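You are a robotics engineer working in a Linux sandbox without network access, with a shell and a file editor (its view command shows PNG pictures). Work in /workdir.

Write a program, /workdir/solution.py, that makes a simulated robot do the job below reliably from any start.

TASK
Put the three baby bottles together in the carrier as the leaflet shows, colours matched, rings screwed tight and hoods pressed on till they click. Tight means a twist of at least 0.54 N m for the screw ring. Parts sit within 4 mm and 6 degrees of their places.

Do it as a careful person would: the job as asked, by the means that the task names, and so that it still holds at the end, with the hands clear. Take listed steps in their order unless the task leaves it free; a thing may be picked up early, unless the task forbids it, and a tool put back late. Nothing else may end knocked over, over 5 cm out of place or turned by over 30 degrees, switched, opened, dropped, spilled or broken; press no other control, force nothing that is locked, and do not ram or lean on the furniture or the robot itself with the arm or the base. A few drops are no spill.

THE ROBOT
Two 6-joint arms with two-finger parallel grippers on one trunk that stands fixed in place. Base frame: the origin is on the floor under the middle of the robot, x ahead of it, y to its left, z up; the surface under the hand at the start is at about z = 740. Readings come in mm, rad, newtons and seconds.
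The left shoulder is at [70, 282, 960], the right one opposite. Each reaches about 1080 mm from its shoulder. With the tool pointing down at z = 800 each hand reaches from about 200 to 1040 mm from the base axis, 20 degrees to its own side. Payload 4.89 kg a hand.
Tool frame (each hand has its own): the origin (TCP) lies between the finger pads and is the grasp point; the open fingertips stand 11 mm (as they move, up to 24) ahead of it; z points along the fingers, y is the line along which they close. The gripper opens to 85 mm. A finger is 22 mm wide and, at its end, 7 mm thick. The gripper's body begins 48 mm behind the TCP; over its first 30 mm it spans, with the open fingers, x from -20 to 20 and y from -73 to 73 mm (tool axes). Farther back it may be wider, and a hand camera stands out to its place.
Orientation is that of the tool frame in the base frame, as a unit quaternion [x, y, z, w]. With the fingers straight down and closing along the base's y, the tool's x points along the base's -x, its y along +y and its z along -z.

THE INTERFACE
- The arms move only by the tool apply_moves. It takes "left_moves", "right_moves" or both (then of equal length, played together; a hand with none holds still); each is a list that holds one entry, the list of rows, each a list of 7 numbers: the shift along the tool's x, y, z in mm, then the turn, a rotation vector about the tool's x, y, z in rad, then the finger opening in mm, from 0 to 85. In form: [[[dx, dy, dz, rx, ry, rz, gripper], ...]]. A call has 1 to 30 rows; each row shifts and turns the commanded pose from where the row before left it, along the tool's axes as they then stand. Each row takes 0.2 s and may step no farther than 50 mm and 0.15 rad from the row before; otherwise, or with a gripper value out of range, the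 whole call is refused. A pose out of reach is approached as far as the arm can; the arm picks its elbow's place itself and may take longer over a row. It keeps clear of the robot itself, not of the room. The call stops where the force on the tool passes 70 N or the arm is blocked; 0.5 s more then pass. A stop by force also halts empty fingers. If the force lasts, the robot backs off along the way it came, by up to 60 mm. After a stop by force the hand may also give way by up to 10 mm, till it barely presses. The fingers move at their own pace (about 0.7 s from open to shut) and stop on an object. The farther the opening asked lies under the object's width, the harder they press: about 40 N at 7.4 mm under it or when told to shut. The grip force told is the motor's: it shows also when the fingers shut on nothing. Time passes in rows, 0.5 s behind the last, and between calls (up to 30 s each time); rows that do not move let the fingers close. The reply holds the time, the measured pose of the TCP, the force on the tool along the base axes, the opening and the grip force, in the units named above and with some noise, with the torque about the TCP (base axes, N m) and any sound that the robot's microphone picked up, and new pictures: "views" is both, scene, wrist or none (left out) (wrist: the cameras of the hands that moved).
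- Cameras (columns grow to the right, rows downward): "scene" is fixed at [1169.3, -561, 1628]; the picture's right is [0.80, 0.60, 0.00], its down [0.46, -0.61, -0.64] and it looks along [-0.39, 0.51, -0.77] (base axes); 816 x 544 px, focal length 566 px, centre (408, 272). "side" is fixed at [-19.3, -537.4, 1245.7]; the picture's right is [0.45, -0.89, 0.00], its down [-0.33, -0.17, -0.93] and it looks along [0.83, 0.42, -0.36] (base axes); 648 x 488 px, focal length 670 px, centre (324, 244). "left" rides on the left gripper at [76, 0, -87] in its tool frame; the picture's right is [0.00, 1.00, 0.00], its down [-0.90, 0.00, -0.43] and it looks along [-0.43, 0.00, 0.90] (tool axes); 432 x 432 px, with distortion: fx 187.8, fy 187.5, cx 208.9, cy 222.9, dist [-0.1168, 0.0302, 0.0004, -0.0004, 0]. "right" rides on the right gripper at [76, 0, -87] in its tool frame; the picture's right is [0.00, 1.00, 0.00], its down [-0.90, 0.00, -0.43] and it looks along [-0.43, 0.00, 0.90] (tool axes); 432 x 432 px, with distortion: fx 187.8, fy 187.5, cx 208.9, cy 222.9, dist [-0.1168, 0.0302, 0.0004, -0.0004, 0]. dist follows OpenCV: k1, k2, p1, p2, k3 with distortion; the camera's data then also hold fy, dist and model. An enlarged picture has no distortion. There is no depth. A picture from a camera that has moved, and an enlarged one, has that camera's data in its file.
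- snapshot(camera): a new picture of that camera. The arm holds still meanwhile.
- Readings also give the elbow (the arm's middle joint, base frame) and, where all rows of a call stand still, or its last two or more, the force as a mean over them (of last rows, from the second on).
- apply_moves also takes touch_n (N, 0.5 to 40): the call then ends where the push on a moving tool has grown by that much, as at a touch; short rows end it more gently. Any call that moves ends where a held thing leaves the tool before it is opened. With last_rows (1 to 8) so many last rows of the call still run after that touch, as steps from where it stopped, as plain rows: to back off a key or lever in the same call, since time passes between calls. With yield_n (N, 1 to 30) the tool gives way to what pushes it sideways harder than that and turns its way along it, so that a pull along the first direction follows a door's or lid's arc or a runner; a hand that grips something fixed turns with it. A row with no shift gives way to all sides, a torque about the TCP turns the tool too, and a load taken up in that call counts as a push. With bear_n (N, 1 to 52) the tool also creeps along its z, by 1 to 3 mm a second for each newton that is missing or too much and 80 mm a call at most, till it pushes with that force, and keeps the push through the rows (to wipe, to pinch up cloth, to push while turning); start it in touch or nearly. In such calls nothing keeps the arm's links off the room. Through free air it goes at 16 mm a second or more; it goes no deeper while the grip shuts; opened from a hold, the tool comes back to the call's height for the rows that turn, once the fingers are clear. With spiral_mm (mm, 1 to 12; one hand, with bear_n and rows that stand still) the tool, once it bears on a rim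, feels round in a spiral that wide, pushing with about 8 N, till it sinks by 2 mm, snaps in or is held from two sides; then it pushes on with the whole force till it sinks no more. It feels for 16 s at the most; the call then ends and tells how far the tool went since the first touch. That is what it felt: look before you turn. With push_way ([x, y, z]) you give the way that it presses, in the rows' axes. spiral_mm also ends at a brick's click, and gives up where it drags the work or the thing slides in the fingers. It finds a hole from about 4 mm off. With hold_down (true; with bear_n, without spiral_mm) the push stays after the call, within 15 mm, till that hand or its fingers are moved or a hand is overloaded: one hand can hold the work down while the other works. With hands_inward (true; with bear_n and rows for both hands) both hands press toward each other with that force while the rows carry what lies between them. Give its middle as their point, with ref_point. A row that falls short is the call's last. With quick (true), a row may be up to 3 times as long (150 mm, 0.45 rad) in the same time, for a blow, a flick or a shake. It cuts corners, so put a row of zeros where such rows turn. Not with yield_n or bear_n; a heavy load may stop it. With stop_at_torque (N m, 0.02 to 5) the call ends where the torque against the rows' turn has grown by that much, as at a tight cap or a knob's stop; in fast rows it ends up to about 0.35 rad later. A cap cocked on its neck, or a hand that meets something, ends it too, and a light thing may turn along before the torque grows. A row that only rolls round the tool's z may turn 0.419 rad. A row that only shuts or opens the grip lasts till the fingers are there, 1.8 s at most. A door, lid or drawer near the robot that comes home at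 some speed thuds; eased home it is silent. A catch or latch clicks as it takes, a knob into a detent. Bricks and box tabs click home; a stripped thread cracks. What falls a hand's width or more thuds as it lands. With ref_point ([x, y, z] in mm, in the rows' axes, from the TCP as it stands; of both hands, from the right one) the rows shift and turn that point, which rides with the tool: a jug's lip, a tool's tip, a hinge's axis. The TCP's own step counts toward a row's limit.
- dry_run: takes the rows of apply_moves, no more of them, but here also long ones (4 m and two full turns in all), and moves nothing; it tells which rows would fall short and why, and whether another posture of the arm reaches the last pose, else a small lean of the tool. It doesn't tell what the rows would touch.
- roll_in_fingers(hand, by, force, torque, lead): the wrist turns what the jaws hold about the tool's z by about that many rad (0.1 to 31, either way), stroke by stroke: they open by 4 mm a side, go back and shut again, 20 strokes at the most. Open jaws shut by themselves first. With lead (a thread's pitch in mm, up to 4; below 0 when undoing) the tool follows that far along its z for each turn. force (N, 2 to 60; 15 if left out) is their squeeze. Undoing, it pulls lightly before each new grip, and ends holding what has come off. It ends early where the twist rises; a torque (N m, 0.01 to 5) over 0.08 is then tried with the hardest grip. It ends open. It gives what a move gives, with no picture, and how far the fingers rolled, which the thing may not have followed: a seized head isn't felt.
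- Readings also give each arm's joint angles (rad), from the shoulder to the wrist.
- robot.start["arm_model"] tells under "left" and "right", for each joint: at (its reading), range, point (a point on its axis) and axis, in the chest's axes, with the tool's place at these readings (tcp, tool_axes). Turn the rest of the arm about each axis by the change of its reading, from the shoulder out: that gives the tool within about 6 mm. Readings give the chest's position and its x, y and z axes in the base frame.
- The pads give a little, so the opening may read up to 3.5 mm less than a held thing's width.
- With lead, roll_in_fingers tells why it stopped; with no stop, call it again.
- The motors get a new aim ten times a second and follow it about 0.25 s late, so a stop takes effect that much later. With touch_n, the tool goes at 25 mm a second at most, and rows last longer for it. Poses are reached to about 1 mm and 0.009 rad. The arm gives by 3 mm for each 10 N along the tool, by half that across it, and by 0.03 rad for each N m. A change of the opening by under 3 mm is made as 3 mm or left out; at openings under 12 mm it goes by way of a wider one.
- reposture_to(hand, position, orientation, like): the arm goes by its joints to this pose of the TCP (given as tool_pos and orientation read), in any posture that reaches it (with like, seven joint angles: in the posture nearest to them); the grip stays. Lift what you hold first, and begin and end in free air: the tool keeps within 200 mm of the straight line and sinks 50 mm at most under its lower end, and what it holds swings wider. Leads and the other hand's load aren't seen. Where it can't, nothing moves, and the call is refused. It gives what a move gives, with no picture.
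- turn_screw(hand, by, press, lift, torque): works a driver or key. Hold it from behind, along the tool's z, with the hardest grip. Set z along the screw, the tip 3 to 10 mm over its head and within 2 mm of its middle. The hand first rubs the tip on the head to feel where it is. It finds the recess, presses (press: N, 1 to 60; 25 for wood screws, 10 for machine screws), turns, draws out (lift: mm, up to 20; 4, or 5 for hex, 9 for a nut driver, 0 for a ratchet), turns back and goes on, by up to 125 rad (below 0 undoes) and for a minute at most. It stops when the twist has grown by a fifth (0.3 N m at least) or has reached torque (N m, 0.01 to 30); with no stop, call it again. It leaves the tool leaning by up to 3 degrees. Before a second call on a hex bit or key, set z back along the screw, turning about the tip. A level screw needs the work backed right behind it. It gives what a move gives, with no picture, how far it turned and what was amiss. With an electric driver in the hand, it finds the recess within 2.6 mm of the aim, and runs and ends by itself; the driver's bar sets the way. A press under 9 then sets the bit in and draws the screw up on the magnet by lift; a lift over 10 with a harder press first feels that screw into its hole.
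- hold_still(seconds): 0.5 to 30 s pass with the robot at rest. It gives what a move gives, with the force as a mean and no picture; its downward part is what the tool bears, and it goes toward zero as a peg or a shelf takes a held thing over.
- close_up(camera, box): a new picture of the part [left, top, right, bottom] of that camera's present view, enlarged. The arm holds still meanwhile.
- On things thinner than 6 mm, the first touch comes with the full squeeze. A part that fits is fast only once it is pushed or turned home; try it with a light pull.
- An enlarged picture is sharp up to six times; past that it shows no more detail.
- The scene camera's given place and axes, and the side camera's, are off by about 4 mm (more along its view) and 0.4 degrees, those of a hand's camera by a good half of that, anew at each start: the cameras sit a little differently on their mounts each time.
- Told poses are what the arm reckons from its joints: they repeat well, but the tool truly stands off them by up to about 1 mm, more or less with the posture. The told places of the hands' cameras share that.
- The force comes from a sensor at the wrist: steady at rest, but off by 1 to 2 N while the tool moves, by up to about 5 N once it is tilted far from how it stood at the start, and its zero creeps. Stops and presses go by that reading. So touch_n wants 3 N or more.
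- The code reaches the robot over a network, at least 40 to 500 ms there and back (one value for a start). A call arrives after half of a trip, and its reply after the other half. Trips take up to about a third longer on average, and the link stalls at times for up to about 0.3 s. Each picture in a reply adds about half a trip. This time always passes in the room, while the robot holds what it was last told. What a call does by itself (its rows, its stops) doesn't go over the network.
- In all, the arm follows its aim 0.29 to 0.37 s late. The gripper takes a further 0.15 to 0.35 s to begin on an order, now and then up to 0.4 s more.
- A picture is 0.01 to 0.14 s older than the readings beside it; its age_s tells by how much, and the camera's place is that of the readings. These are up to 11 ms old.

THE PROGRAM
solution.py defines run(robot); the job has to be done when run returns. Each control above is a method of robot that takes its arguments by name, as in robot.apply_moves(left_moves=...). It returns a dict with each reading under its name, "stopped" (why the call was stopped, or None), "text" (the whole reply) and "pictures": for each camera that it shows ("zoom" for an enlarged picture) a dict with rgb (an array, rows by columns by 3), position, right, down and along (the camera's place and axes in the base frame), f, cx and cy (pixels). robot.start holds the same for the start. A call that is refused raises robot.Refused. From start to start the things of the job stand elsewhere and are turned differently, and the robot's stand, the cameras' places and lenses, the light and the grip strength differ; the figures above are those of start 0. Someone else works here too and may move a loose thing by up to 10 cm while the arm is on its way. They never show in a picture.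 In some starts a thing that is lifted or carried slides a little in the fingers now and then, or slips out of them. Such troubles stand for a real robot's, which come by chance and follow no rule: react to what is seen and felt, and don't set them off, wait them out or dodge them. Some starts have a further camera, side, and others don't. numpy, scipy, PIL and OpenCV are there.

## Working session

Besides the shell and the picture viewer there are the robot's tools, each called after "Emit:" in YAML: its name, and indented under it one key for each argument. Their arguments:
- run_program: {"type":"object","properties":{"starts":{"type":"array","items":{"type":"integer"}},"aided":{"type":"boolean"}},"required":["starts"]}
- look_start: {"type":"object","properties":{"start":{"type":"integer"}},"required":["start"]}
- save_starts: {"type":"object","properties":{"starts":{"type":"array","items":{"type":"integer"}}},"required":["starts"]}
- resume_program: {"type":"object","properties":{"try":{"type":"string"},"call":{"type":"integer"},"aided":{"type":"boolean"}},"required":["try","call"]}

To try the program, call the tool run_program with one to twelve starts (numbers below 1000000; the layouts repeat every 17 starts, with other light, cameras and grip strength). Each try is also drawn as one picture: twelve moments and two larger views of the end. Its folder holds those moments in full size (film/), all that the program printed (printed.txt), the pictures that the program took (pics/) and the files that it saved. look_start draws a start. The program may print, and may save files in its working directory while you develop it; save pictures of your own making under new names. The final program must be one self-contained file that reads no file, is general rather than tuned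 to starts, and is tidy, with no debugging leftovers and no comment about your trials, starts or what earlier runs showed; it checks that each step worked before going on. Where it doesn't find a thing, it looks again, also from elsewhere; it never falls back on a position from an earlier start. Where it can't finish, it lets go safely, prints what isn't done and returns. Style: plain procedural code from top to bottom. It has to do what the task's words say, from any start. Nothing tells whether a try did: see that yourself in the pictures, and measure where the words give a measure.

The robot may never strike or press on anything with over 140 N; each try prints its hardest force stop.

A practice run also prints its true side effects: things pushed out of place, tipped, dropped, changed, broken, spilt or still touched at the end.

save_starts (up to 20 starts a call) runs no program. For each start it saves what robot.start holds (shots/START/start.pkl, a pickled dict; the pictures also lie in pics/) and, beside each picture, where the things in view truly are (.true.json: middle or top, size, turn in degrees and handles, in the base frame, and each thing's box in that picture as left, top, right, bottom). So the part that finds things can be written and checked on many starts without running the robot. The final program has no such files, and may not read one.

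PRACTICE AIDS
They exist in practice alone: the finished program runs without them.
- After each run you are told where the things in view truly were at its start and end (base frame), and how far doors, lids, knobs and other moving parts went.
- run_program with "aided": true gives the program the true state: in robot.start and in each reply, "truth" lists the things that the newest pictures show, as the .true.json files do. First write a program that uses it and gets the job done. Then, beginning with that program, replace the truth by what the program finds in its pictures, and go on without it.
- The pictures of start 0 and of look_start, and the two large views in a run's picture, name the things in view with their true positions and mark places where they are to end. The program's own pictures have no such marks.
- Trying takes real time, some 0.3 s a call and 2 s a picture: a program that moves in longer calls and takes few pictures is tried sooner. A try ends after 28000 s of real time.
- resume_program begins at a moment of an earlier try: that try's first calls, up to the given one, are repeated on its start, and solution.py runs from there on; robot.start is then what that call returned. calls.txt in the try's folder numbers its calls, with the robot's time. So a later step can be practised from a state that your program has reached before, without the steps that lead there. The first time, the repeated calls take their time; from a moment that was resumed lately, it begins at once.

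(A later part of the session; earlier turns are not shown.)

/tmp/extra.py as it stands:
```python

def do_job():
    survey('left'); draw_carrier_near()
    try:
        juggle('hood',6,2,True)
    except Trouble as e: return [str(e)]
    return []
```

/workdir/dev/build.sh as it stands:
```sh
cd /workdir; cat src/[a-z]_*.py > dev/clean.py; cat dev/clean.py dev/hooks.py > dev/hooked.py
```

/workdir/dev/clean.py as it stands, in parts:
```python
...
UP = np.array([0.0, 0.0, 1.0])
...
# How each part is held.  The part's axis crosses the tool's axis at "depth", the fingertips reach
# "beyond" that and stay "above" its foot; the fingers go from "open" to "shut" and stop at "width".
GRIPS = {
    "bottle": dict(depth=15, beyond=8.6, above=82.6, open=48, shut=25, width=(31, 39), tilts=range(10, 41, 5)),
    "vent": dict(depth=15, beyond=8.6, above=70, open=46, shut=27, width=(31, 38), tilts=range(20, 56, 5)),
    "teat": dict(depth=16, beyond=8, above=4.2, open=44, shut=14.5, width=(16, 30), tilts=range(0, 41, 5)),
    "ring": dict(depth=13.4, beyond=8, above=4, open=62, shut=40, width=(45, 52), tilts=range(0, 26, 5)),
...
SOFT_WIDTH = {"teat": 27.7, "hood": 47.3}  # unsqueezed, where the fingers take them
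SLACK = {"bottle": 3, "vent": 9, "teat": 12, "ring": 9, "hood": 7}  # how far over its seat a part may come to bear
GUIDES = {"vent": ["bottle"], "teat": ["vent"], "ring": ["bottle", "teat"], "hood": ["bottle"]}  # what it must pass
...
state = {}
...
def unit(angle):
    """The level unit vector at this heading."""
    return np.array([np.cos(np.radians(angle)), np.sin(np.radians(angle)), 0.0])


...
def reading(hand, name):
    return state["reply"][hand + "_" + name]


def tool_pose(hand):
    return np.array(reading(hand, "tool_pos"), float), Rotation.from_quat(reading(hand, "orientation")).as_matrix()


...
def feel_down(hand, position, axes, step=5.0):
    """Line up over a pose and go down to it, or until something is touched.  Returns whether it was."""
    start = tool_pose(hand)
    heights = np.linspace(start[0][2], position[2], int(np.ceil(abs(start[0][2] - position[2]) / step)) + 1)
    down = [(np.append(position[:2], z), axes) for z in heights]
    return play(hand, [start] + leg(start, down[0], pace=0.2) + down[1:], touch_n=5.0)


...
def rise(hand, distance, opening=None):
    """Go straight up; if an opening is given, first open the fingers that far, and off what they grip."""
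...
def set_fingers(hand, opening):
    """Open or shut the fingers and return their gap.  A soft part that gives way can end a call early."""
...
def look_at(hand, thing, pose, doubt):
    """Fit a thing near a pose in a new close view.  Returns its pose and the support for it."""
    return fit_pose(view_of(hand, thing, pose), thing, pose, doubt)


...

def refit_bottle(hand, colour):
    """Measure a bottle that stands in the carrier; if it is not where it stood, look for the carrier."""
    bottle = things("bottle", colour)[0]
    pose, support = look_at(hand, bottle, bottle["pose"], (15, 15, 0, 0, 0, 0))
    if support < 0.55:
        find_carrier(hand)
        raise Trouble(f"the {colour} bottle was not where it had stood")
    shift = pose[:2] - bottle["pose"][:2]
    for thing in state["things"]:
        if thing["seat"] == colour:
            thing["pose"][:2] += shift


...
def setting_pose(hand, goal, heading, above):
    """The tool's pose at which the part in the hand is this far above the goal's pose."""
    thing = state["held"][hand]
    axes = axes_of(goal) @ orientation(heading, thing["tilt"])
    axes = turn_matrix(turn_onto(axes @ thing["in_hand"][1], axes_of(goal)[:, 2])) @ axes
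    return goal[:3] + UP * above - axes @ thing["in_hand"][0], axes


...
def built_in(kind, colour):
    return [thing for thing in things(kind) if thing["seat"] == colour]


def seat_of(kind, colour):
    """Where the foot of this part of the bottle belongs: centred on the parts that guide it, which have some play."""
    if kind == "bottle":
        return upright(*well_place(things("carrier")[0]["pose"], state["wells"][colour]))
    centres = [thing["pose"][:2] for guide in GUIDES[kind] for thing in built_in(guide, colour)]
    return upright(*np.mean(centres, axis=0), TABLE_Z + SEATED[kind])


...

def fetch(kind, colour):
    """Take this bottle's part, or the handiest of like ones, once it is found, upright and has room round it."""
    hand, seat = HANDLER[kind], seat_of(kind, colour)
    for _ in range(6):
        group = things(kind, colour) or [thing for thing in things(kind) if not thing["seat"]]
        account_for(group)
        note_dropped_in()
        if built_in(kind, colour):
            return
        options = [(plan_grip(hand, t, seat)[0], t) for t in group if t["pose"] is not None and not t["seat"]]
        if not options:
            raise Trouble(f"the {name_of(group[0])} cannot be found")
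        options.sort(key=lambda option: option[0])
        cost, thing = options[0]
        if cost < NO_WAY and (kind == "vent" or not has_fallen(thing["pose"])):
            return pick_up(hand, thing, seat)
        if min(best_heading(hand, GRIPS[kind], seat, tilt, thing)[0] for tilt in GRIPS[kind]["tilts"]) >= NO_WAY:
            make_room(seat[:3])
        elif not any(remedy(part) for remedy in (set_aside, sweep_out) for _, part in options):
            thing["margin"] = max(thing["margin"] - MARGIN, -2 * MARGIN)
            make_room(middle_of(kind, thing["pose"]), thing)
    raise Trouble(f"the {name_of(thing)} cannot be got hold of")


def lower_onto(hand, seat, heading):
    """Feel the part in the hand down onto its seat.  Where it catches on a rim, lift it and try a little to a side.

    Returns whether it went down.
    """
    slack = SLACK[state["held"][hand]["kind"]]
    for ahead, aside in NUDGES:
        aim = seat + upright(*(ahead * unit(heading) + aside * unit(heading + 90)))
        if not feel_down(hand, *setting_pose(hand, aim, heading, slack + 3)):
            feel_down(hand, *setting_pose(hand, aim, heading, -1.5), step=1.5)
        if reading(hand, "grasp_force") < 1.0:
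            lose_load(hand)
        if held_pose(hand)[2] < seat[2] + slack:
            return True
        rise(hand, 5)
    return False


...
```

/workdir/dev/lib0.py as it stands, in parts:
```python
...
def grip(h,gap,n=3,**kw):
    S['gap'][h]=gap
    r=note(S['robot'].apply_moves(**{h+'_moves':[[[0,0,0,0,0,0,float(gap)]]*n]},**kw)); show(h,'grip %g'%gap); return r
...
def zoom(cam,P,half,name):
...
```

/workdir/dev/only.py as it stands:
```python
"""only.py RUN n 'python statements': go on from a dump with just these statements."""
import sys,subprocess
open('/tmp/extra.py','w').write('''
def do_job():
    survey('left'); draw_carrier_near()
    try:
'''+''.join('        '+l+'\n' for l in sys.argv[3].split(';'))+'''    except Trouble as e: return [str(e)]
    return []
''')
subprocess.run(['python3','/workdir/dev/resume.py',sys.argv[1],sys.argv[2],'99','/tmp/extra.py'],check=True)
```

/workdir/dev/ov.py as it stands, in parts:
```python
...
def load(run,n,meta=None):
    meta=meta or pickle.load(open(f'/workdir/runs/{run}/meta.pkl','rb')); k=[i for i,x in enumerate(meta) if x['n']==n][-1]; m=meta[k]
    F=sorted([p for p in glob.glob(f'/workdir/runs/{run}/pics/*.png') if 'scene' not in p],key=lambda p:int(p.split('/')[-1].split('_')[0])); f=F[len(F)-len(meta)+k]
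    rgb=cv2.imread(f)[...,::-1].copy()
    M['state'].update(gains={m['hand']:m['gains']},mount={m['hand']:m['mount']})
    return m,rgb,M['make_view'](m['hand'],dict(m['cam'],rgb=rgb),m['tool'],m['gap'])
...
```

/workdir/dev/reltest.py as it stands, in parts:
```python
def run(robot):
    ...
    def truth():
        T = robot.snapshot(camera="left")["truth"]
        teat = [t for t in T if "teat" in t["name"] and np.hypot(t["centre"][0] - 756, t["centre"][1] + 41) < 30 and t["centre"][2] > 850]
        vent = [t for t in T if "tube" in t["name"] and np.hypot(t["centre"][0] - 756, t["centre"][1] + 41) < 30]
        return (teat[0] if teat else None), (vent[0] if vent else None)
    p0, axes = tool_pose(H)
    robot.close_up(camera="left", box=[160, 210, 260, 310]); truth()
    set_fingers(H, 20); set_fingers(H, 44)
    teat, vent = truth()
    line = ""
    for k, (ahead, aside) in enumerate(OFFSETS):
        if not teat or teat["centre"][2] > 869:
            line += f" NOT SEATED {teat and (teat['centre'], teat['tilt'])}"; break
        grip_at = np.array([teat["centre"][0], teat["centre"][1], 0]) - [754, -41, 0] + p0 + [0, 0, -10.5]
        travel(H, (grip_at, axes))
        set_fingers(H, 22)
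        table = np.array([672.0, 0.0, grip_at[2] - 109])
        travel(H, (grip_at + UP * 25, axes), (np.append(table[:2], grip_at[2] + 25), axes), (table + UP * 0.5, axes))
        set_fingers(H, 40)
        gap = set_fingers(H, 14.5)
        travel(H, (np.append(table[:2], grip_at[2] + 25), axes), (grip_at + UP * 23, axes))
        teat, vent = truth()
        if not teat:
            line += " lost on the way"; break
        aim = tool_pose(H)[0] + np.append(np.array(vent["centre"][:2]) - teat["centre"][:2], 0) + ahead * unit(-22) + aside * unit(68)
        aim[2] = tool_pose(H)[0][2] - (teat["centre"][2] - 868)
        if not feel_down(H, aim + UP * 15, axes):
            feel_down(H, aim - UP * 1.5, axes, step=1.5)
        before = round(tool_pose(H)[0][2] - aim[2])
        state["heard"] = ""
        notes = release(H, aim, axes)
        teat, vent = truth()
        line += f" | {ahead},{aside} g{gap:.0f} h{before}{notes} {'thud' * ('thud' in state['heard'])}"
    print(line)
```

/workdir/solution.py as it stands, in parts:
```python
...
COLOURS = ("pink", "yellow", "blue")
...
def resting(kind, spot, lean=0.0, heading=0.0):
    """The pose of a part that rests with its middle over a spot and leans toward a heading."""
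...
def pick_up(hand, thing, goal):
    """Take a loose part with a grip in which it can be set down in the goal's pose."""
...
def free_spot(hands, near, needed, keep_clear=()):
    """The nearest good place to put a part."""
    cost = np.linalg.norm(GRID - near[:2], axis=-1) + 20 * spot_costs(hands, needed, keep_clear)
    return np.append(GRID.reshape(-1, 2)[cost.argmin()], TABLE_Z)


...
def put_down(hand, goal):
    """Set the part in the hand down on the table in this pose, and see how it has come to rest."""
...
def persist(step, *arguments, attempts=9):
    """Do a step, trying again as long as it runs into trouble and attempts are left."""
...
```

Emit:
resume_program:
  try: "041_start5007"
  call: 221
  aided: true

```text
start 5007: the program ran to its end; ended at 463 s after 88 calls; force stops 0; side effects: none; picture: runs/050_start5007/film.png
truly, at the start (base frame, mm): bottle carrier middle [847.0, -54.0, 757.0], turned -118.0 degrees; vented bottle middle [796.0, 237.0, 790.0], turned -98.0 degrees; vent tube middle [973.0, 279.0, 795.0], turned -105.0 degrees; latex teat middle [740.0, 315.0, 759.0], turned -128.0 degrees; vented bottle middle [853.0, 142.0, 790.0], turned -95.0 degrees; vent tube middle [956.0, 216.0, 795.0], turned -105.0 degrees; latex teat middle [698.0, 83.0, 759.0], turned -54.0 degrees; vented bottle middle [823.0, 331.0, 790.0], turned -59.0 degrees; vent tube middle [940.0, 153.0, 795.0], turned -105.0 degrees; latex teat middle [743.0, 153.0, 759.0], turned -89.0 degrees; screw ring middle [730.0, -435.0, 750.0], turned -76.0 degrees; bottle hood middle [967.0, -270.0, 763.0], turned -116.0 degrees; screw ring middle [798.0, -276.0, 750.0], turned -98.0 degrees; bottle hood middle [951.0, -471.0,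 763.0], turned -106.0 degrees; screw ring middle [676.0, -307.0, 750.0], turned -83.0 degrees; bottle hood middle [872.0, -261.0, 763.0], turned -76.0 degrees
truly, at the end (base frame, mm): bottle carrier middle [758.0, -41.0, 757.0], turned -111.0 degrees; vented bottle middle [790.0, 42.0, 796.0], turned -112.0 degrees; vent tube middle [789.0, 42.0, 815.0], turned 152.0 degrees; latex teat middle [725.0, -125.0, 868.0], turned -164.0 degrees; vented bottle middle [757.0, -41.0, 796.0], turned -109.0 degrees; vent tube middle [756.0, -42.0, 815.0], turned -121.0 degrees; latex teat middle [674.0, -1.0, 759.0], turned -67.0 degrees; vented bottle middle [726.0, -126.0, 796.0], turned -97.0 degrees; vent tube middle [725.0, -125.0, 815.0], turned -134.0 degrees; latex teat middle [743.0, 153.0, 759.0], turned -89.0 degrees; screw ring middle [730.0, -435.0, 750.0], turned -76.0 degrees; bottle hood middle [967.0, -270.0, 763.0], turned -116.0 degrees; screw ring middle [798.0, -276.0, 750.0], turned -98.0 degrees; bottle hood middle [951.0, -471.0, 763.0], turned -106.0 degrees; screw ring middle [676.0, -307.0, 750.0], turned -83.0 degrees; bottle hood middle [872.0, -261.0, 763.0], turned -76.0 degrees
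eased 22 23.2 7.1 [673.0, 0.0, 760.0] 0
  lifted 22.7 6.3 [673.0, 0.0, 762.0] 1
eased 23.5 24.0 1.9 [673.0, -1.0, 760.0] 0
  lifted 24.0 3.0 [674.0, 0.0, 762.0] 0
eased 25 25.6 0.2 [674.0, 0.0, 760.0] 0
  lifted 25.6 1.2 [673.0, 0.0, 762.0] 0
eased 26.5 26.4 0.1 [675.0, -1.0, 759.0] 0
  lifted 26.4 0.0 [675.0, -1.0, 759.0] 0
light 26 26.4 0.0 [675.0, 0.0, 759.0] 0
light 24.5 24.8 2.1 [675.0, -1.0, 765.0] 0
light 23 23.7 3.3 [674.0, -1.0, 764.0] 0
nipple 8 9.9 8.3 [675.0, -1.0, 765.0] 4
nipple 5 8.8 20.6 [675.0, -2.0, 765.0] 0
nipple 0 8.0 41.4 [674.0, -1.0, 765.0] 0
```

```bash
cd /workdir && python3 - <<'EOF'
import cv2, glob, numpy as np
fs = [f for f in sorted(glob.glob('runs/050_start5007/pics/*zoom.png'))]; print(fs)
ims=[cv2.resize(cv2.imread(f),(380,380)) for f in fs]
while len(ims)%4: ims.append(ims[0]*0)
cv2.imwrite('dev/a.png', np.vstack([np.hstack(ims[i:i+4]) for i in range(0,len(ims),4)]))
EOF
```

```text
['runs/050_start5007/pics/260_zoom.png', 'runs/050_start5007/pics/275_zoom.png', 'runs/050_start5007/pics/285_zoom.png', 'runs/050_start5007/pics/296_zoom.png', 'runs/050_start5007/pics/307_zoom.png', 'runs/050_start5007/pics/335_zoom.png', 'runs/050_start5007/pics/342_zoom.png', 'runs/050_start5007/pics/350_zoom.png']
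```

View /workdir/dev/a.png

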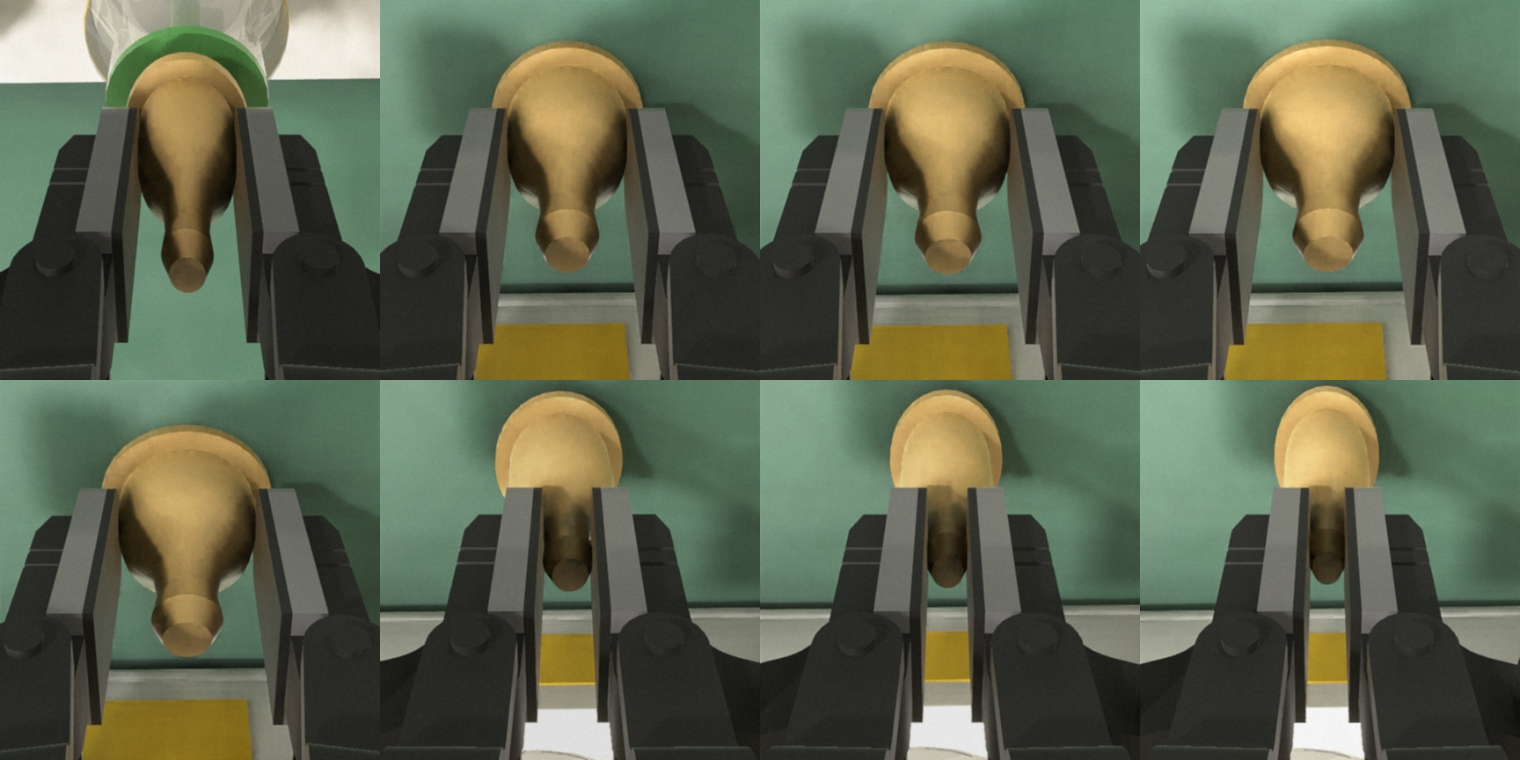

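```bash
cd /workdir && python3 - <<'EOF'
s = open('dev/reltest.py').read()
s = s.replace('gap = set_fingers(H, 14.5)', 'gap = set_fingers(H, SHUT[k % len(SHUT)]); f0 = reading(H, "grasp_force")')
s = s.replace('''        teat, vent = truth()
        if not teat:
            line += " lost on the way"; break
''', '''        teat, vent = truth()
        f1 = reading(H, "grasp_force")
        if not teat:
            line += " lost on the way"; break
''')
s = s.replace('''g{gap:.0f} h{before}{notes} {'thud' * ('thud' in state['heard'])}"''', '''g{gap:.1f} f{f0:.1f}/{f1:.1f} h{before}{notes} {'thud' * ('thud' in state['heard'])}\\n"''')
open('dev/reltest.py', 'w').write(s)
EOF
cat > dev/rel_a.py <<'EOF'
SHUT = [24, 23, 22]
OFFSETS = [o for o in [(0, 0), (0, 0), (1, 0), (-1, 0), (0, 1), (0, -1), (2, 0), (-2, 0), (0, 2), (0, -2)] for _ in range(3)]
def release(H, aim, axes):
    notes = f" g{reading(H, 'finger_gap')}"
    teat_up = tool_pose(H)[0][2] - aim[2]
    if teat_up > 4:
        for n, (a, b) in enumerate([(0, 0), (1.5, 0), (-1.5, 0), (0, 1.5), (0, -1.5), (3, 0), (-3, 0), (0, 3), (0, -3)][1:]):
            rise(H, 3)
            feel_down(H, aim + a * unit(-22) + b * unit(68) - UP * 1.5, axes, step=1.5)
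            if tool_pose(H)[0][2] - aim[2] < 4: break
        notes += f" nudges {n + 1} h{tool_pose(H)[0][2] - aim[2]:.0f} g{reading(H, 'finger_gap')}"
    set_fingers(H, 44)
    return notes
EOF
cat dev/clean.py dev/reltest.py dev/rel_a.py > solution.py
```

```text
(no output)
```

Emit:
resume_program:
  try: "041_start5007"
  call: 221
  aided: true

```text
start 5007: the program ran to its end; ended at 1029 s after 361 calls; force stops 0; side effects: none; picture: runs/051_start5007/film.png
truly, at the start (base frame, mm): bottle carrier middle [847.0, -54.0, 757.0], turned -118.0 degrees; vented bottle middle [796.0, 237.0, 790.0], turned -98.0 degrees; vent tube middle [973.0, 279.0, 795.0], turned -105.0 degrees; latex teat middle [740.0, 315.0, 759.0], turned -128.0 degrees; vented bottle middle [853.0, 142.0, 790.0], turned -95.0 degrees; vent tube middle [956.0, 216.0, 795.0], turned -105.0 degrees; latex teat middle [698.0, 83.0, 759.0], turned -54.0 degrees; vented bottle middle [823.0, 331.0, 790.0], turned -59.0 degrees; vent tube middle [940.0, 153.0, 795.0], turned -105.0 degrees; latex teat middle [743.0, 153.0, 759.0], turned -89.0 degrees; screw ring middle [730.0, -435.0, 750.0], turned -76.0 degrees; bottle hood middle [967.0, -270.0, 763.0], turned -116.0 degrees; screw ring middle [798.0, -276.0, 750.0], turned -98.0 degrees; bottle hood middle [951.0, -471.0, 763.0], turned -106.0 degrees; screw ring middle [676.0, -307.0, 750.0], turned -83.0 degrees; bottle hood middle [872.0, -261.0, 763.0], turned -76.0 degrees
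truly, at the end (base frame, mm): bottle carrier middle [758.0, -41.0, 757.0], turned -111.0 degrees; vented bottle middle [790.0, 42.0, 796.0], turned -112.0 degrees; vent tube middle [789.0, 42.0, 815.0], turned 152.0 degrees; latex teat middle [725.0, -125.0, 868.0], turned -164.0 degrees; vented bottle middle [758.0, -41.0, 796.0], turned -110.0 degrees; vent tube middle [758.0, -42.0, 815.0], turned -126.0 degrees; latex teat middle [758.0, -43.0, 868.0], turned -66.0 degrees; vented bottle middle [726.0, -126.0, 796.0], turned -97.0 degrees; vent tube middle [725.0, -125.0, 815.0], turned -134.0 degrees; latex teat middle [743.0, 153.0, 759.0], turned -89.0 degrees; screw ring middle [730.0, -435.0, 750.0], turned -76.0 degrees; bottle hood middle [967.0, -270.0, 763.0], turned -116.0 degrees; screw ring middle [798.0, -276.0, 750.0], turned -98.0 degrees; bottle hood middle [951.0, -471.0, 763.0], turned -106.0 degrees; screw ring middle [676.0, -307.0, 750.0], turned -83.0 degrees; bottle hood middle [872.0, -261.0, 763.0], turned -76.0 degrees
 | 0,0 g24.3 f2.1/2.3 h0 g26.4 
 | 0,0 g23.7 f3.1/2.8 h0 g23.7 
 | 0,0 g22.7 f4.3/4.2 h0 g26.4 
 | 0,0 g24.3 f1.2/1.8 h0 g25.9 
 | 0,0 g23.7 f2.8/3.7 h0 g25.9 
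 | 0,0 g22.7 f3.9/4.4 h0 g26.4 
 | 1,0 g19.2 f17.7/1.7 h0 g26.4 
 | 1,0 g23.7 f3.2/3.1 h0 g25.9 
 | 1,0 g22.7 f3.5/4.3 h0 g26.4 
 | -1,0 g24.3 f2.1/2.1 h0 g25.9 
 | -1,0 g24.0 f2.6/2.8 h1 g26.4 
 | -1,0 g22.7 f3.9/4.5 h8 g25.9 nudges 1 h0 g26.4 
 | 0,1 g25.6 f3.8/3.3 h-1 g26.4 
 | 0,1 g23.7 f3.2/2.5 h0 g26.4 
 | 0,1 g22.7 f4.3/4.3 h0 g26.4 
 | 0,-1 g24.3 f2.4/1.8 h0 g25.9 
 | 0,-1 g23.7 f2.1/3.1 h0 g26.4 
 | 0,-1 g22.7 f4.9/4.4 h0 g26.4 
 | 2,0 g24.3 f2.2/2.4 h4 g24.3 nudges 1 h-1 g25.6 
 | 2,0 g23.7 f2.8/2.8 h1 g26.4 
 | 2,0 g22.7 f4.0/4.8 h8 g25.9 nudges 2 h1 g26.4 
 | -2,0 g24.3 f2.5/2.5 h0 g25.9 
 | -2,0 g23.7 f3.1/2.8 h1 g26.4 
 | -2,0 g22.7 f4.1/4.3 h8 g25.6 nudges 1 h0 g26.4 
 | 0,2 g24.3 f1.9/1.6 h0 g25.9 
 | 0,2 g23.7 f3.4/3.0 h0 g25.3 
 | 0,2 g22.7 f4.7/4.8 h9 g23.2 nudges 4 h-0 g26.4 
 | 0,-2 g24.3 f1.9/1.8 h6 g24.3 nudges 1 h0 g25.9 
 | 0,-2 g23.7 f2.6/3.1 h5 g23.7 nudges 1 h0 g26.4 
 | 0,-2 g22.7 f4.1/3.9 h8 g23.2 nudges 1 h0 g26.9
```

```bash
cd /workdir && python3 - <<'EOF'
import sys; sys.path.insert(0,'/workdir/dev'); from ed import *
sub(A, '''open=44, shut=14.5, width=(16, 30), tilts''', '''open=44, shut=22.5, width=(16, 32), tilts''')
sub(A, '''# "beyond" that and stay "above" its foot; the fingers go from "open" to "shut" and stop at "width".
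''', '''# "beyond" that and stay "above" its foot; the fingers go from "open" to "shut" and stop at "width".
# The soft teat is held lightly, so that it stays round enough to pass over the top of the vent.
''')
sub(A, '"vent": 9, "teat": 12, "ring": 9', '"vent": 9, "teat": 3, "ring": 9')
sub(E, '''    if (touched and tool_pose(hand)[0][2] > position[2] + 2) or support < 0.5 or shifted > 4 \\
            or not grip["width"][0] < set_fingers(hand, grip["shut"]) < grip["width"][1]:
''', '''    if (touched and tool_pose(hand)[0][2] > position[2] + 2) or support < 0.5 or shifted > 4 \\
            or not grip["width"][0] < set_fingers(hand, grip["shut"]) < grip["width"][1] or not is_gripping(hand):
''')
sub(E, 'setting_pose(hand, aim, heading, slack + 3)', 'setting_pose(hand, aim, heading, 15)')
sub(E, '''    slack = SLACK[state["held"][hand]["kind"]]
    for ahead''', '''    for ahead''')
sub(E, 'seat[2] + slack:', 'seat[2] + SLACK[state["held"][hand]["kind"]]:')
sub(E, '''        refit_bottle(hand, colour)
    seat = seat_of(kind, colour)
    if not lower_onto''', '''        refit_bottle(hand, colour)
    if kind == "teat":
        refit_vent(hand, colour)
    seat = seat_of(kind, colour)
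    if not lower_onto''')
sub(E, '''def fetch(kind, colour):''', '''def refit_vent(hand, colour):
    """Measure a bottle's vent, which has some play in the neck."""
    vent = built_in("vent", colour)[0]
    pose, support = look_at(hand, vent, vent["pose"], (3, 3, 0, 0, 0, 0))
    if support > 0.6:
        vent["pose"] = pose


def fetch(kind, colour):''')
sub(C, '''def tool_pose(hand):''', '''def is_gripping(hand):
    return reading(hand, "grasp_force") > 1.0


def tool_pose(hand):''')
EOF
grep -n 'grasp_force' src/*.py
```

```text
src/c_move.py:21:    return reading(hand, "grasp_force") > 1.0
src/c_move.py:83:        gripping = reading(hand, "grasp_force") > 1.0
src/d_plan.py:172:    if stopped and state["held"][hand] and reading(hand, "grasp_force") < 1.0:
src/e_job.py:69:    if reading(hand, "grasp_force") < 1.0:
src/e_job.py:405:        if reading(hand, "grasp_force") < 1.0:
src/e_job.py:559:    if reading(hand, "grasp_force") > 1.0:
```

```bash
cd /workdir && python3 - <<'EOF'
import sys; sys.path.insert(0,'/workdir/dev'); from ed import *
sub(C, '''        gripping = reading(hand, "grasp_force") > 1.0
        state["opening"][hand] = min(max(opening, gripping * reading(hand, "finger_gap") + 8), 85)''', '''        state["opening"][hand] = min(max(opening, is_gripping(hand) * reading(hand, "finger_gap") + 8), 85)''')
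sub(D, 'and reading(hand, "grasp_force") < 1.0:', 'and not is_gripping(hand):')
s = open(E).read()
s = s.replace('if reading(hand, "grasp_force") < 1.0:', 'if not is_gripping(hand):').replace('if reading(hand, "grasp_force") > 1.0:', 'if is_gripping(hand):')
open(E, 'w').write(s)
EOF
sh dev/build.sh; diff <(cat dev/src_v6/[a-z]_*.py) dev/clean.py; cat dev/jug.sh; cat dev/juggle.py; python3 -c "
import pickle; print(list(pickle.load(open('runs/040_start1004/states.pkl','rb'))))"; awk '/^def (lose_load|plan_grip|best_heading|grip_pose)\(/{p=1;print;next} /^def /{p=0} p' dev/clean.py
```

```text
70a71
> # The soft teat is held lightly, so that it stays round enough to pass over the top of the vent.
74c75
<     "teat": dict(depth=16, beyond=8, above=4.2, open=44, shut=14.5, width=(16, 30), tilts=range(0, 41, 5)),
---
>     "teat": dict(depth=16, beyond=8, above=4.2, open=44, shut=22.5, width=(16, 32), tilts=range(0, 41, 5)),
84c85
< SLACK = {"bottle": 3, "vent": 9, "teat": 12, "ring": 9, "hood": 7}  # how far over its seat a part may come to bear
---
> SLACK = {"bottle": 3, "vent": 9, "teat": 3, "ring": 9, "hood": 7}  # how far over its seat a part may come to bear
480a482,485
> def is_gripping(hand):
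>     return reading(hand, "grasp_force") > 1.0
> 
> 
540,541c545
<         gripping = reading(hand, "grasp_force") > 1.0
<         state["opening"][hand] = min(max(opening, gripping * reading(hand, "finger_gap") + 8), 85)
---
>         state["opening"][hand] = min(max(opening, is_gripping(hand) * reading(hand, "finger_gap") + 8), 85)
732c736
<     if stopped and state["held"][hand] and reading(hand, "grasp_force") < 1.0:
---
>     if stopped and state["held"][hand] and not is_gripping(hand):
1093c1097
<             or not grip["width"][0] < set_fingers(hand, grip["shut"]) < grip["width"][1]:
---
>             or not grip["width"][0] < set_fingers(hand, grip["shut"]) < grip["width"][1] or not is_gripping(hand):
1129c1133
<     if reading(hand, "grasp_force") < 1.0:
---
>     if not is_gripping(hand):
1423a1428,1435
> def refit_vent(hand, colour):
>     """Measure a bottle's vent, which has some play in the neck."""
>     vent = built_in("vent", colour)[0]
>     pose, support = look_at(hand, vent, vent["pose"], (3, 3, 0, 0, 0, 0))
>     if support > 0.6:
>         vent["pose"] = pose
> 
> 
1453d1464
<     slack = SLACK[state["held"][hand]["kind"]]
1456c1467
<         if not feel_down(hand, *setting_pose(hand, aim, heading, slack + 3)):
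---
>         if not feel_down(hand, *setting_pose(hand, aim, heading, 15)):
1458c1469
<         if reading(hand, "grasp_force") < 1.0:
---
>         if not is_gripping(hand):
1460c1471
<         if held_pose(hand)[2] < seat[2] + slack:
---
>         if held_pose(hand)[2] < seat[2] + SLACK[state["held"][hand]["kind"]]:
1488a1500,1501
>     if kind == "teat":
>         refit_vent(hand, colour)
1610c1623
<     if reading(hand, "grasp_force") > 1.0:
---
>     if is_gripping(hand):
# jug.sh RUN n 'statements'
cd /workdir; sh dev/build.sh; python3 dev/only.py $1 $2 "$3"; cat dev/juggle.py >> solution.py

# ======== practice only: drop one part again and again near the fixed things
def juggle(kind,count,seed,force=False):
    for t in state['things']: t.setdefault('margin',1.5)
    hand=HANDLER[kind]; rng=np.random.default_rng(seed); pool=[t for t in things(kind) if not t['seat']]; res=[]
    def get(t,colour):
        put_away(OTHER[hand]); put_away(hand); fetch(kind,colour)
    while pool and len(res)<count:
        t=pool[0]; free=[c for c in COLOURS if not built_in(kind,c)]; colour=t['colour'] if t['colour'] in COLOURS else free[0]
        for o in pool[1:]: o['seat']='x'
        t['seat']=None; t0=state['reply']['clock']; _say('> fit_part juggle',len(res))
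        try: persist(get,t,colour,attempts=5)
        except Trouble as e:
            res.append('FAIL'); _say('!!! FAILED',e); pool.pop(0); t['seat']='x' if t['pose'] is not None else None
            if t['pose'] is None: state['things']=[x for x in state['things'] if x is not t]
            continue
        if not state['held'][hand]: res.append('in'); pool.pop(0); continue
        res.append(round(state['reply']['clock']-t0))
        if len(res)>=count: break
        for _ in range(200):
            near='rack' if kind=='vent' or kind=='bottle' and rng.random()<.5 else 'carrier'; P=things(near)[0]['pose']
            spot=placed(np.array([*(rng.uniform(-1,1,2)*(OBLONGS[near]+60)),0]),P); d=side_distance(spot,near,P); goal=upright(*spot[:2],740)
            u=in_frame_of(spot,P); u=placed(np.array([0,u[1],0]),P)-P[:3]
            if not (-12 if kind=='vent' else 15)<d<45 or u[0]>(5 if near=='rack' else 30) or near=='carrier' and (spot[1]-P[1])*(1 if hand=='left' else -1)<60: continue
            beside,above=gaps_to(obstacles(),spot); goal[2]=max(740+15-min(0,above[beside<45].min()),{'vent':835,'bottle':785}.get(kind,865))
            cost,heading=best_heading(hand,t['grip'],goal,t['tilt'],t)
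            if cost<NO_WAY: break
        try: move_over(hand,*setting_pose(hand,goal,heading,0))
        except Trouble: continue
        at=held_pose(hand); state['opening'][hand]=reading(hand,'finger_gap')+14; a=tool_pose(hand); v=unit(rng.uniform(0,360))*rng.uniform(0,6)
        state['reply']={**state['reply']}; play(hand,[(a[0]+v*i,a[1]) for i in range(7)]); state['held'][hand]=None; lose(t,at); _say('!!! DROP',_nm(t),at[:3])
        rise(hand,10,t['grip']['open']); state['robot'].hold_still(seconds=1.5)
        T=state['robot'].snapshot(camera='scene').get('truth') or []
        _say('!!! NOW',[(x['centre'],x['tilt']) for x in T if x['name'].endswith({'vent':'tube'}.get(kind,kind))])
        if force:
            try:
                account_for([t])
                if t['pose'] is not None and has_fallen(t['pose']):
                    _say('!!! SWEPT',sweep_out(t)); T=state['robot'].snapshot(camera='scene').get('truth') or []
                    _say('!!! NOW',[(x['centre'],x['tilt']) for x in T if x['name'].endswith({'vent':'tube'}.get(kind,kind))])
            except Trouble as e: pass
    print(kind,res)
[73, 89, 103, 117, 131, 145, 159, 173, 187, 201, 217, 232, 247, 285, 322, 359, 375, 390]
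def grip_pose(grip, pose, heading, tilt):
    """The tool's pose when it holds a part that has this pose; heading and tilt count in the part's frame."""
    axes, angle = axes_of(pose) @ orientation(heading, tilt), np.radians(tilt)
    point = placed(UP * (grip["above"] + grip["beyond"] * np.cos(angle) + 11 * abs(np.sin(angle))), pose)
    fingertips = point[2] - abs(axes[2]) @ [11, grip["open"] / 2 + 8, grip["beyond"]]
    return point - grip["depth"] * axes[:, 2] + UP * np.clip(TABLE_Z + 3.5 - fingertips, 0, grip["beyond"] - 2), axes


def best_heading(hand, grip, pose, tilt, thing, headings=None):
    """(cost, heading) of the roomiest way to hold a thing when it has this pose."""
    if headings is None:
        headings = np.arange(-180, 180, 6) if has_fallen(pose) else outward(hand, pose) + np.arange(-90, 91, 6)
    points, found, options = hand_points(grip["open"]), obstacles(thing), [(2 * NO_WAY, 0.0)]
    for heading in headings:
        position, axes = grip_pose(grip, pose, heading, tilt)
        slant = np.degrees(np.arccos(np.clip(-axes[2, 2], -1, 1)))
        if slant > 66 or abs(axes[2, 1]) > 0.45:
            continue
        spare, roll, _ = posture(hand, np.append(position[:2], max(position[2], CARRY_Z)), axes)
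        clear = clearances(found, arm_points(hand, points, position, axes))
        cost = 0.3 * np.sum(np.maximum(0, 14 - clear) ** 2) + 0.03 * max(0, 40 - spare) ** 2
        cost += 0.1 * abs(roll) + 0.3 * slant + 60 * abs(axes[2, 1])
        cost += 60 * times_failed(thing, axes)
        barred = spare < 6 or abs(roll) > 160 or clear.min() < thing["margin"]
        options.append((min(cost, NO_WAY / 4) + NO_WAY * barred, heading))
    return min(options)


def plan_grip(hand, thing, goal):
    """(cost, heading, tilt, name of the grip) for taking a thing so that it can be set down in the goal's pose."""
    kind, options = thing["kind"], []
    if has_fallen(goal):
        holds = [(kind, tilt) for tilt in ([135] if lean_of(thing["pose"]) > 140 else [70, 90, 120])]
        holds += [(name, tilt) for name in ("tube", "tube's end") for tilt in GRIPS[name]["tilts"] if kind == "vent"]
        holds += [(name, -tilt) for name, tilt in holds]
    else:
        holds = [(kind, tilt) for tilt in (range(30, 56, 5) if has_fallen(thing["pose"]) else GRIPS[kind]["tilts"])]
    for name, tilt in holds:
        cost, heading = best_heading(hand, GRIPS[name], thing["pose"], tilt, thing)
        if cost < NO_WAY:
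            cost += best_heading(hand, GRIPS[name], goal, tilt, thing)[0] + 30 * (name != kind)
        options.append((cost, heading, tilt, name))
    return min(options)


def lose_load(hand):
    thing = state["held"][hand]
    lose(thing, held_pose(hand))
    state["held"][hand] = None
    rise(hand, 10, thing["grip"]["open"])
    raise Trouble(f"the {name_of(thing)} slipped out of the fingers")
```

```bash
cd /workdir && cat dev/only.py; sed -n '158,161p' runs/040_start1004/calls.txt; grep -n "fit_part teat" runs/040_start1004/log.txt; cat > dev/teatloop.py <<'EOF'

# ======== practice only: fit the teats, take them off again, and so on
def teatloop(rounds, seed):
    rng = np.random.default_rng(seed); res = []
    for t in state['things']: t.setdefault('margin', 1.5)
    for r in range(rounds):
        for colour in COLOURS:
            try: persist(_fit, 'teat', colour, attempts=4); res.append('ok')
            except Trouble as e: res.append(str(e)); print(res); return
        if r == rounds - 1: break
        for colour in COLOURS:
            t = built_in('teat', colour)[0]
            near = np.array([rng.uniform(680, 900), rng.uniform(150, 340), 740.0])
            goal = resting('teat', free_spot(['left'], near, 48))
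            pick_up('left', t, goal); t['seat'] = None
            put_down('left', goal)
    print(res)
EOF
python3 dev/only.py 040_start1004 159 "teatloop(5,1)"; cat dev/teatloop.py >> solution.py
```

```text
"""only.py RUN n 'python statements': go on from a dump with just these statements."""
import sys,subprocess
open('/tmp/extra.py','w').write('''
def do_job():
    survey('left'); draw_carrier_near()
    try:
'''+''.join('        '+l+'\n' for l in sys.argv[3].split(';'))+'''    except Trouble as e: return [str(e)]
    return []
''')
subprocess.run(['python3','/workdir/dev/resume.py',sys.argv[1],sys.argv[2],'99','/tmp/extra.py'],check=True)
158 224.3 s close_up
159 230.5 s apply_moves
160 230.6 s snapshot
161 230.9 s close_up
417:[159 224] > fit_part teat blue
443:[173 250] > fit_part teat yellow
469:[187 275] > fit_part teat pink
```

Emit:
resume_program:
  try: "040_start1004"
  call: 159
  aided: true

```text
start 1004: the program ran to its end; ended at 884 s after 364 calls; force stops 0; side effects: none; picture: runs/052_start1004/film.png
truly, at the start (base frame, mm): bottle carrier middle [830.0, -72.0, 757.0], turned -105.0 degrees; vented bottle middle [820.0, 219.0, 790.0], turned -90.0 degrees; vent tube middle [970.0, 302.0, 795.0], turned -63.0 degrees; latex teat middle [702.0, 281.0, 759.0], turned -97.0 degrees; vented bottle middle [842.0, 133.0, 790.0], turned -101.0 degrees; vent tube middle [1000.0, 244.0, 795.0], turned -63.0 degrees; latex teat middle [740.0, 203.0, 759.0], turned -82.0 degrees; vented bottle middle [833.0, 327.0, 790.0], turned -96.0 degrees; vent tube middle [1029.0, 186.0, 795.0], turned -63.0 degrees; latex teat middle [671.0, 23.0, 759.0], turned -122.0 degrees; screw ring middle [723.0, -453.0, 750.0],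 turned -112.0 degrees; bottle hood middle [838.0, -370.0, 763.0], turned -95.0 degrees; screw ring middle [714.0, -266.0, 750.0], turned -102.0 degrees; bottle hood middle [841.0, -485.0, 763.0], turned -81.0 degrees; screw ring middle [743.0, -355.0, 750.0], turned -104.0 degrees; bottle hood middle [906.0, -263.0, 763.0], turned -110.0 degrees
truly, at the end (base frame, mm): bottle carrier middle [810.0, -72.0, 757.0], turned -93.0 degrees; vented bottle middle [815.0, 18.0, 796.0], turned -104.0 degrees; vent tube middle [805.0, -162.0, 815.0], turned -95.0 degrees; latex teat middle [806.0, -163.0, 868.0], turned -137.0 degrees; vented bottle middle [811.0, -73.0, 796.0], turned -120.0 degrees; vent tube middle [811.0, -74.0, 815.0], turned -85.0 degrees; latex teat middle [815.0, 16.0, 868.0], turned -91.0 degrees; vented bottle middle [805.0, -161.0, 796.0], turned -132.0 degrees; vent tube middle [815.0, 16.0, 815.0], turned -74.0 degrees; latex teat middle [812.0, -74.0, 868.0], turned -147.0 degrees; screw ring middle [723.0, -453.0, 750.0], turned -112.0 degrees; bottle hood middle [838.0, -370.0, 763.0], turned -95.0 degrees; screw ring middle [714.0, -266.0, 750.0], turned -102.0 degrees; bottle hood middle [841.0, -485.0, 763.0], turned -81.0 degrees; screw ring middle [743.0, -355.0, 750.0], turned -104.0 degrees; bottle hood middle [906.0, -263.0, 763.0], turned -110.0 degrees
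['ok', 'ok', 'ok', 'ok', 'ok', 'ok', 'ok', 'ok', 'ok', 'ok', 'ok', 'ok', 'ok', 'ok', 'ok']
All three bottles are put together.
```

```bash
cd /workdir && grep -E "!!!" runs/052_start1004/log.txt; grep -E "touch_n|refit_vent|fit fit_part|fit check_load|> fit_part| l 2 " runs/052_start1004/log.txt | head -48 | cut -c1-170; grep -c "" runs/052_start1004/log.txt; grep -E "refit_vent" runs/052_start1004/log.txt | awk '{print $7}' | tr '\n' ' '; echo; awk '/> fit_part/{n=0} /refit_vent/{on=1} on&&/touch_n/{n++} /fit fit_part/{printf "%d ", n; on=0}' runs/052_start1004/log.txt; sh dev/jug.sh 040_start1004 159 "juggle('teat',14,3)"
```

```text
[79 370] !!! SLIP latex-teat [748.  231.1 738.3   0.   -0.    0. ]
[80 370] !!! NOW [('latex teat', [792.0, 334.0, 759.0], 0), ('latex teat', [712.0, 329.0, 759.0], 0), ('latex teat', [749.0, 232.0, 760.0], 0)]
[3 230] > fit_part teat pink
[7 239]    l 14 {'touch_n': 5.0} [699.8 280.4 769.1] F [ 0.1  0.2 -0.3] Tz 0.0 gap 43.6 0.1 
[9 240]    l 2  [699.8 280.3 769.2] F [0.  0.  0.3] Tz 0.0 gap 23.6 2.5 
[12 246]     fit check_load latex-teat sup 0.94 [814.9  17.1 870.5] d [ 0.1  0.2 -0.   0.   0.   0. ] err [-1.  -0.9 -0. ] tilt 0
[12 246]     fit check_load latex-teat sup 0.94 [814.9  17.1 870.5] d [0.1 0.2 0.  0.  0.  0. ] err [-1.  -0.9  0. ] tilt 0
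[12 246]     fit check_load latex-teat sup 0.91 [814.4  17.2 870.7] d [-0.4  0.3  0.2  0.2  0.8  0. ] err [-1.2 -0.9  0.2] tilt 0
[14 246]     fit refit_vent green-vent sup 1.03 [813.8  17.2 771. ] d [-0.3  0.2  0.   0.   0.   0. ] err [-0.2 -0.8  0. ] tilt 0
[15 248]    l 4 {'touch_n': 5.0} [812.9  19.1 893.2] F [-0.1  0.  -0.1] Tz -0.01 gap 23.6 2.8 
[16 251]    l 13 {'touch_n': 5.0} [813.9  18.6 877.8] F [ 0.  -0.1  2.2] Tz -0.01 gap 26.8 11.5 
[18 253]     fit fit_part latex-teat sup 1.00 [814.6  17.6 849. ] d [0.8 0.4 0.  0.  0.  0. ] err [-0.4 -0.4  0.5] tilt 0
[18 253] > fit_part teat yellow
[22 262]    l 14 {'touch_n': 5.0} [737.8 202.5 770.3] F [ 0.1  0.3 -0.5] Tz -0.01 gap 44.4 0.0 
[24 264]    l 2  [737.8 202.5 770.3] F [0.1 0.3 0.1] Tz -0.01 gap 23.2 2.9 
[27 270]     fit check_load latex-teat sup 0.90 [809.  -72.9 871.2] d [0. 0. 0. 0. 0. 0.] err [-1.  -0.9 -0.3] tilt 0
[27 270]     fit check_load latex-teat sup 0.90 [809.  -72.9 871.5] d [0.  0.1 0.2 0.  0.  0. ] err [-1.  -0.9 -0. ] tilt 0
[27 270]     fit check_load latex-teat sup 0.96 [808.7 -72.7 870.9] d [-0.3  0.3 -0.4  1.3  2.3  0. ] err [-0.6 -1.1 -0.7] tilt 0
[29 270]     fit refit_vent green-vent sup 1.00 [809.7 -72.6 771. ] d [-0.3 -0.6  0.   0.   0.   0. ] err [-0.3 -0.6  0. ] tilt 0
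[30 272]    l 4 {'touch_n': 5.0} [808.8 -71.1 894.4] F [-0.7  0.4 -0.6] Tz -0.01 gap 23.2 2.5 
[31 276]    l 14 {'touch_n': 5.0} [809.2 -71.  879.4] F [-0.4  0.4  3.2] Tz -0.01 gap 26.4 10.7 
[33 278]     fit fit_part latex-teat sup 1.00 [810.3 -72.5 849. ] d [0.7 0.  0.  0.  0.  0. ] err [-0.7 -0.5  0.5] tilt 0
[33 278] > fit_part teat blue
[37 287]    l 14 {'touch_n': 5.0} [665.1  24.4 769.8] F [ 0.1  0.7 -0.7] Tz -0.03 gap 44.0 0.1 
[39 290]    l 2  [665.   24.5 770. ] F [ 0.   0.8 -0.4] Tz -0.04 gap 23.2 1.8 
[42 294]     fit check_load latex-teat sup 0.99 [ 802.9 -162.2  870.5] d [0.1 0.2 0.  0.  0.  0. ] err [-1.  -0.3 -0. ] tilt 0
[42 294]     fit check_load latex-teat sup 0.99 [ 802.9 -162.2  870.5] d [ 0.1  0.2 -0.   0.   0.   0. ] err [-1.  -0.3 -0. ] tilt 0
[42 294]     fit check_load latex-teat sup 1.00 [ 802.  -161.7  870.6] d [-0.7  0.7  0.1  1.1  1.8  0. ] err [-1.2 -0.2  0. ] tilt 0
[44 294]     fit refit_vent green-vent sup 1.00 [ 804.  -161.4  771. ] d [ 0.5 -0.5  0.   0.   0.   0. ] err [ 0.  -0.4  0. ] tilt 0
[45 296]    l 4 {'touch_n': 5.0} [ 800.7 -158.   894.2] F [-0.5  0.4 -0.2] Tz -0.01 gap 23.6 1.9 
[46 300]    l 14 {'touch_n': 5.0} [ 800.2 -157.8  878.6] F [-0.5  0.3  1.5] Tz 0.0 gap 26.4 10.7 
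[48 302]     fit fit_part latex-teat sup 1.00 [ 804.3 -161.1  849. ] d [0.3 0.3 0.  0.  0.  0. ] err [-0.7 -0.1  0.5] tilt 0
[51 309]    l 14 {'touch_n': 5.0} [815.3  17.3 877.4] F [-0.4  0.  -0.2] Tz -0.01 gap 44.0 0.0 
[53 311]    l 2  [815.3  17.4 877.5] F [-0.2  0.3 -0.3] Tz 0.0 gap 26.8 11.7 
[56 317]     fit check_load latex-teat sup 0.90 [792.8 332.1 770.3] d [-0.  0.  0.  0.  0.  0.] err [-1.3 -1.   1.8] tilt 1
[56 317]     fit check_load latex-teat sup 0.84 [792.8 332.1 769.6] d [-0.   0.  -0.7  0.   0.   0. ] err [-1.3 -1.   1.1] tilt 1
[56 317]     fit check_load latex-teat sup 0.85 [792.5 332.2 769.7] d [-0.3  0.2 -0.6  0.3  0.3  0. ] err [-1.5 -1.   1.2] tilt 1
[57 321]    l 16 {'touch_n': 5.0} [793.3 333.8 768.7] F [-0.5  0.4  0.6] Tz 0.0 gap 26.8 11.7 stopped in row 16 (left hand): touch
[62 332]    l 13 {'touch_n': 5.0} [808.5 -71.8 878.7] F [-0.2  0.  -0.2] Tz 0.0 gap 44.4 0.1 
[64 334]    l 2  [808.4 -71.7 878.6] F [-0.1  0.   0. ] Tz -0.01 gap 26.8 11.4 
[67 340]     fit check_load latex-teat sup 0.49 [713.6 328.9 770.7] d [-0.   0.4  0.   0.   0.   0. ] err [ 0.7 -1.1 -0.8] tilt 4
[67 340]     fit check_load latex-teat sup 0.49 [713.6 328.9 770.7] d [-0.   0.4  0.   0.   0.   0. ] err [ 0.7 -1.1 -0.8] tilt 4
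[67 340]     fit check_load latex-teat sup 0.49 [713.  328.9 771.6] d [-0.7  0.4  0.9  0.3 -0.5  0. ] err [-0.1 -1.2  0.1] tilt 4
[68 345]    l 16 {'touch_n': 5.0} [708.3 328.7 769.3] F [-0.2  0.4  0.1] Tz -0.01 gap 26.8 11.4 stopped in row 16 (left hand): touch
[73 357]    l 15 {'touch_n': 5.0} [ 800.  -158.   879.9] F [-0.6  0.2 -0.1] Tz 0.01 gap 44.0 0.1 
[75 359]    l 2  [ 799.9 -158.   880. ] F [-0.6 -0.4 -0.1] Tz 0.03 gap 24.4 5.1 
[78 365]     fit check_load latex-teat sup 0.99 [748.2 232.  768.2] d [-0.  -0.4  0.   0.   0.   0. ] err [-0.8 -0.9  0.7] tilt 2
[78 365]     fit check_load latex-teat sup 1.01 [748.2 231.9 767.5] d [-0.  -0.4 -0.7  0.   0.   0. ] err [-0.8 -0.9  0. ] tilt 2
[78 365]     fit check_load latex-teat sup 1.01 [747.8 231.9 767.8] d [-0.4 -0.4 -0.4 -0.1  0.   0. ] err [-1.2 -0.9  0.3] tilt 2
[79 370]    l 15 {'touch_n': 5.0} [743.3 232.8 768.9] F [ 0.5  0.5 -0.2] Tz -0.02 gap 23.2 3.4 stopped in row 15 (left hand): the held thing left the tool
585
1.03 1.00 1.00 1.07 1.00 1.00 1.00 1.00 1.00 1.00 0.97 1.00 1.00 1.03 0.87 
2 2 2 2 2 2 2 2 2 2 2 2 2 2 2 
```

Emit:
resume_program:
  try: "040_start1004"
  call: 159
  aided: true

```text
start 1004: the program ran to its end; ended at 945 s after 411 calls; force stops 0; side effects: none; picture: runs/053_start1004/film.png
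truly, at the start (base frame, mm): bottle carrier middle [830.0, -72.0, 757.0], turned -105.0 degrees; vented bottle middle [820.0, 219.0, 790.0], turned -90.0 degrees; vent tube middle [970.0, 302.0, 795.0], turned -63.0 degrees; latex teat middle [702.0, 281.0, 759.0], turned -97.0 degrees; vented bottle middle [842.0, 133.0, 790.0], turned -101.0 degrees; vent tube middle [1000.0, 244.0, 795.0], turned -63.0 degrees; latex teat middle [740.0, 203.0, 759.0], turned -82.0 degrees; vented bottle middle [833.0, 327.0, 790.0], turned -96.0 degrees; vent tube middle [1029.0, 186.0, 795.0], turned -63.0 degrees; latex teat middle [671.0, 23.0, 759.0], turned -122.0 degrees; screw ring middle [723.0, -453.0, 750.0], turned -112.0 degrees; bottle hood middle [838.0, -370.0, 763.0], turned -95.0 degrees; screw ring middle [714.0, -266.0, 750.0], turned -102.0 degrees; bottle hood middle [841.0, -485.0, 763.0], turned -81.0 degrees; screw ring middle [743.0, -355.0, 750.0], turned -104.0 degrees; bottle hood middle [906.0, -263.0, 763.0], turned -110.0 degrees
truly, at the end (base frame, mm): bottle carrier middle [810.0, -72.0, 757.0], turned -93.0 degrees; vented bottle middle [815.0, 18.0, 796.0], turned -104.0 degrees; vent tube middle [804.0, -161.0, 815.0], turned -92.0 degrees; latex teat middle [705.0, 285.0, 759.0], turned -82.0 degrees; vented bottle middle [811.0, -72.0, 796.0], turned -120.0 degrees; vent tube middle [810.0, -72.0, 815.0], turned -85.0 degrees; latex teat middle [740.0, 203.0, 759.0], turned -82.0 degrees; vented bottle middle [805.0, -161.0, 796.0], turned -133.0 degrees; vent tube middle [814.0, 18.0, 815.0], turned -72.0 degrees; latex teat middle [868.0, 221.0, 759.0], turned 10.0 degrees; screw ring middle [723.0, -453.0, 750.0], turned -112.0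 degrees; bottle hood middle [838.0, -370.0, 763.0], turned -95.0 degrees; screw ring middle [714.0, -266.0, 750.0], turned -102.0 degrees; bottle hood middle [841.0, -485.0, 763.0], turned -81.0 degrees; screw ring middle [743.0, -355.0, 750.0], turned -104.0 degrees; bottle hood middle [906.0, -263.0, 763.0], turned -110.0 degrees
Trying again: the latex teat has moved.
Trying again: the fingers did not get hold of the latex teat.
teat [10, 78, 50, 16, 75, 79, 21, 17, 59, 82, 16, 16, 16, 73]
All three bottles are put together.
```

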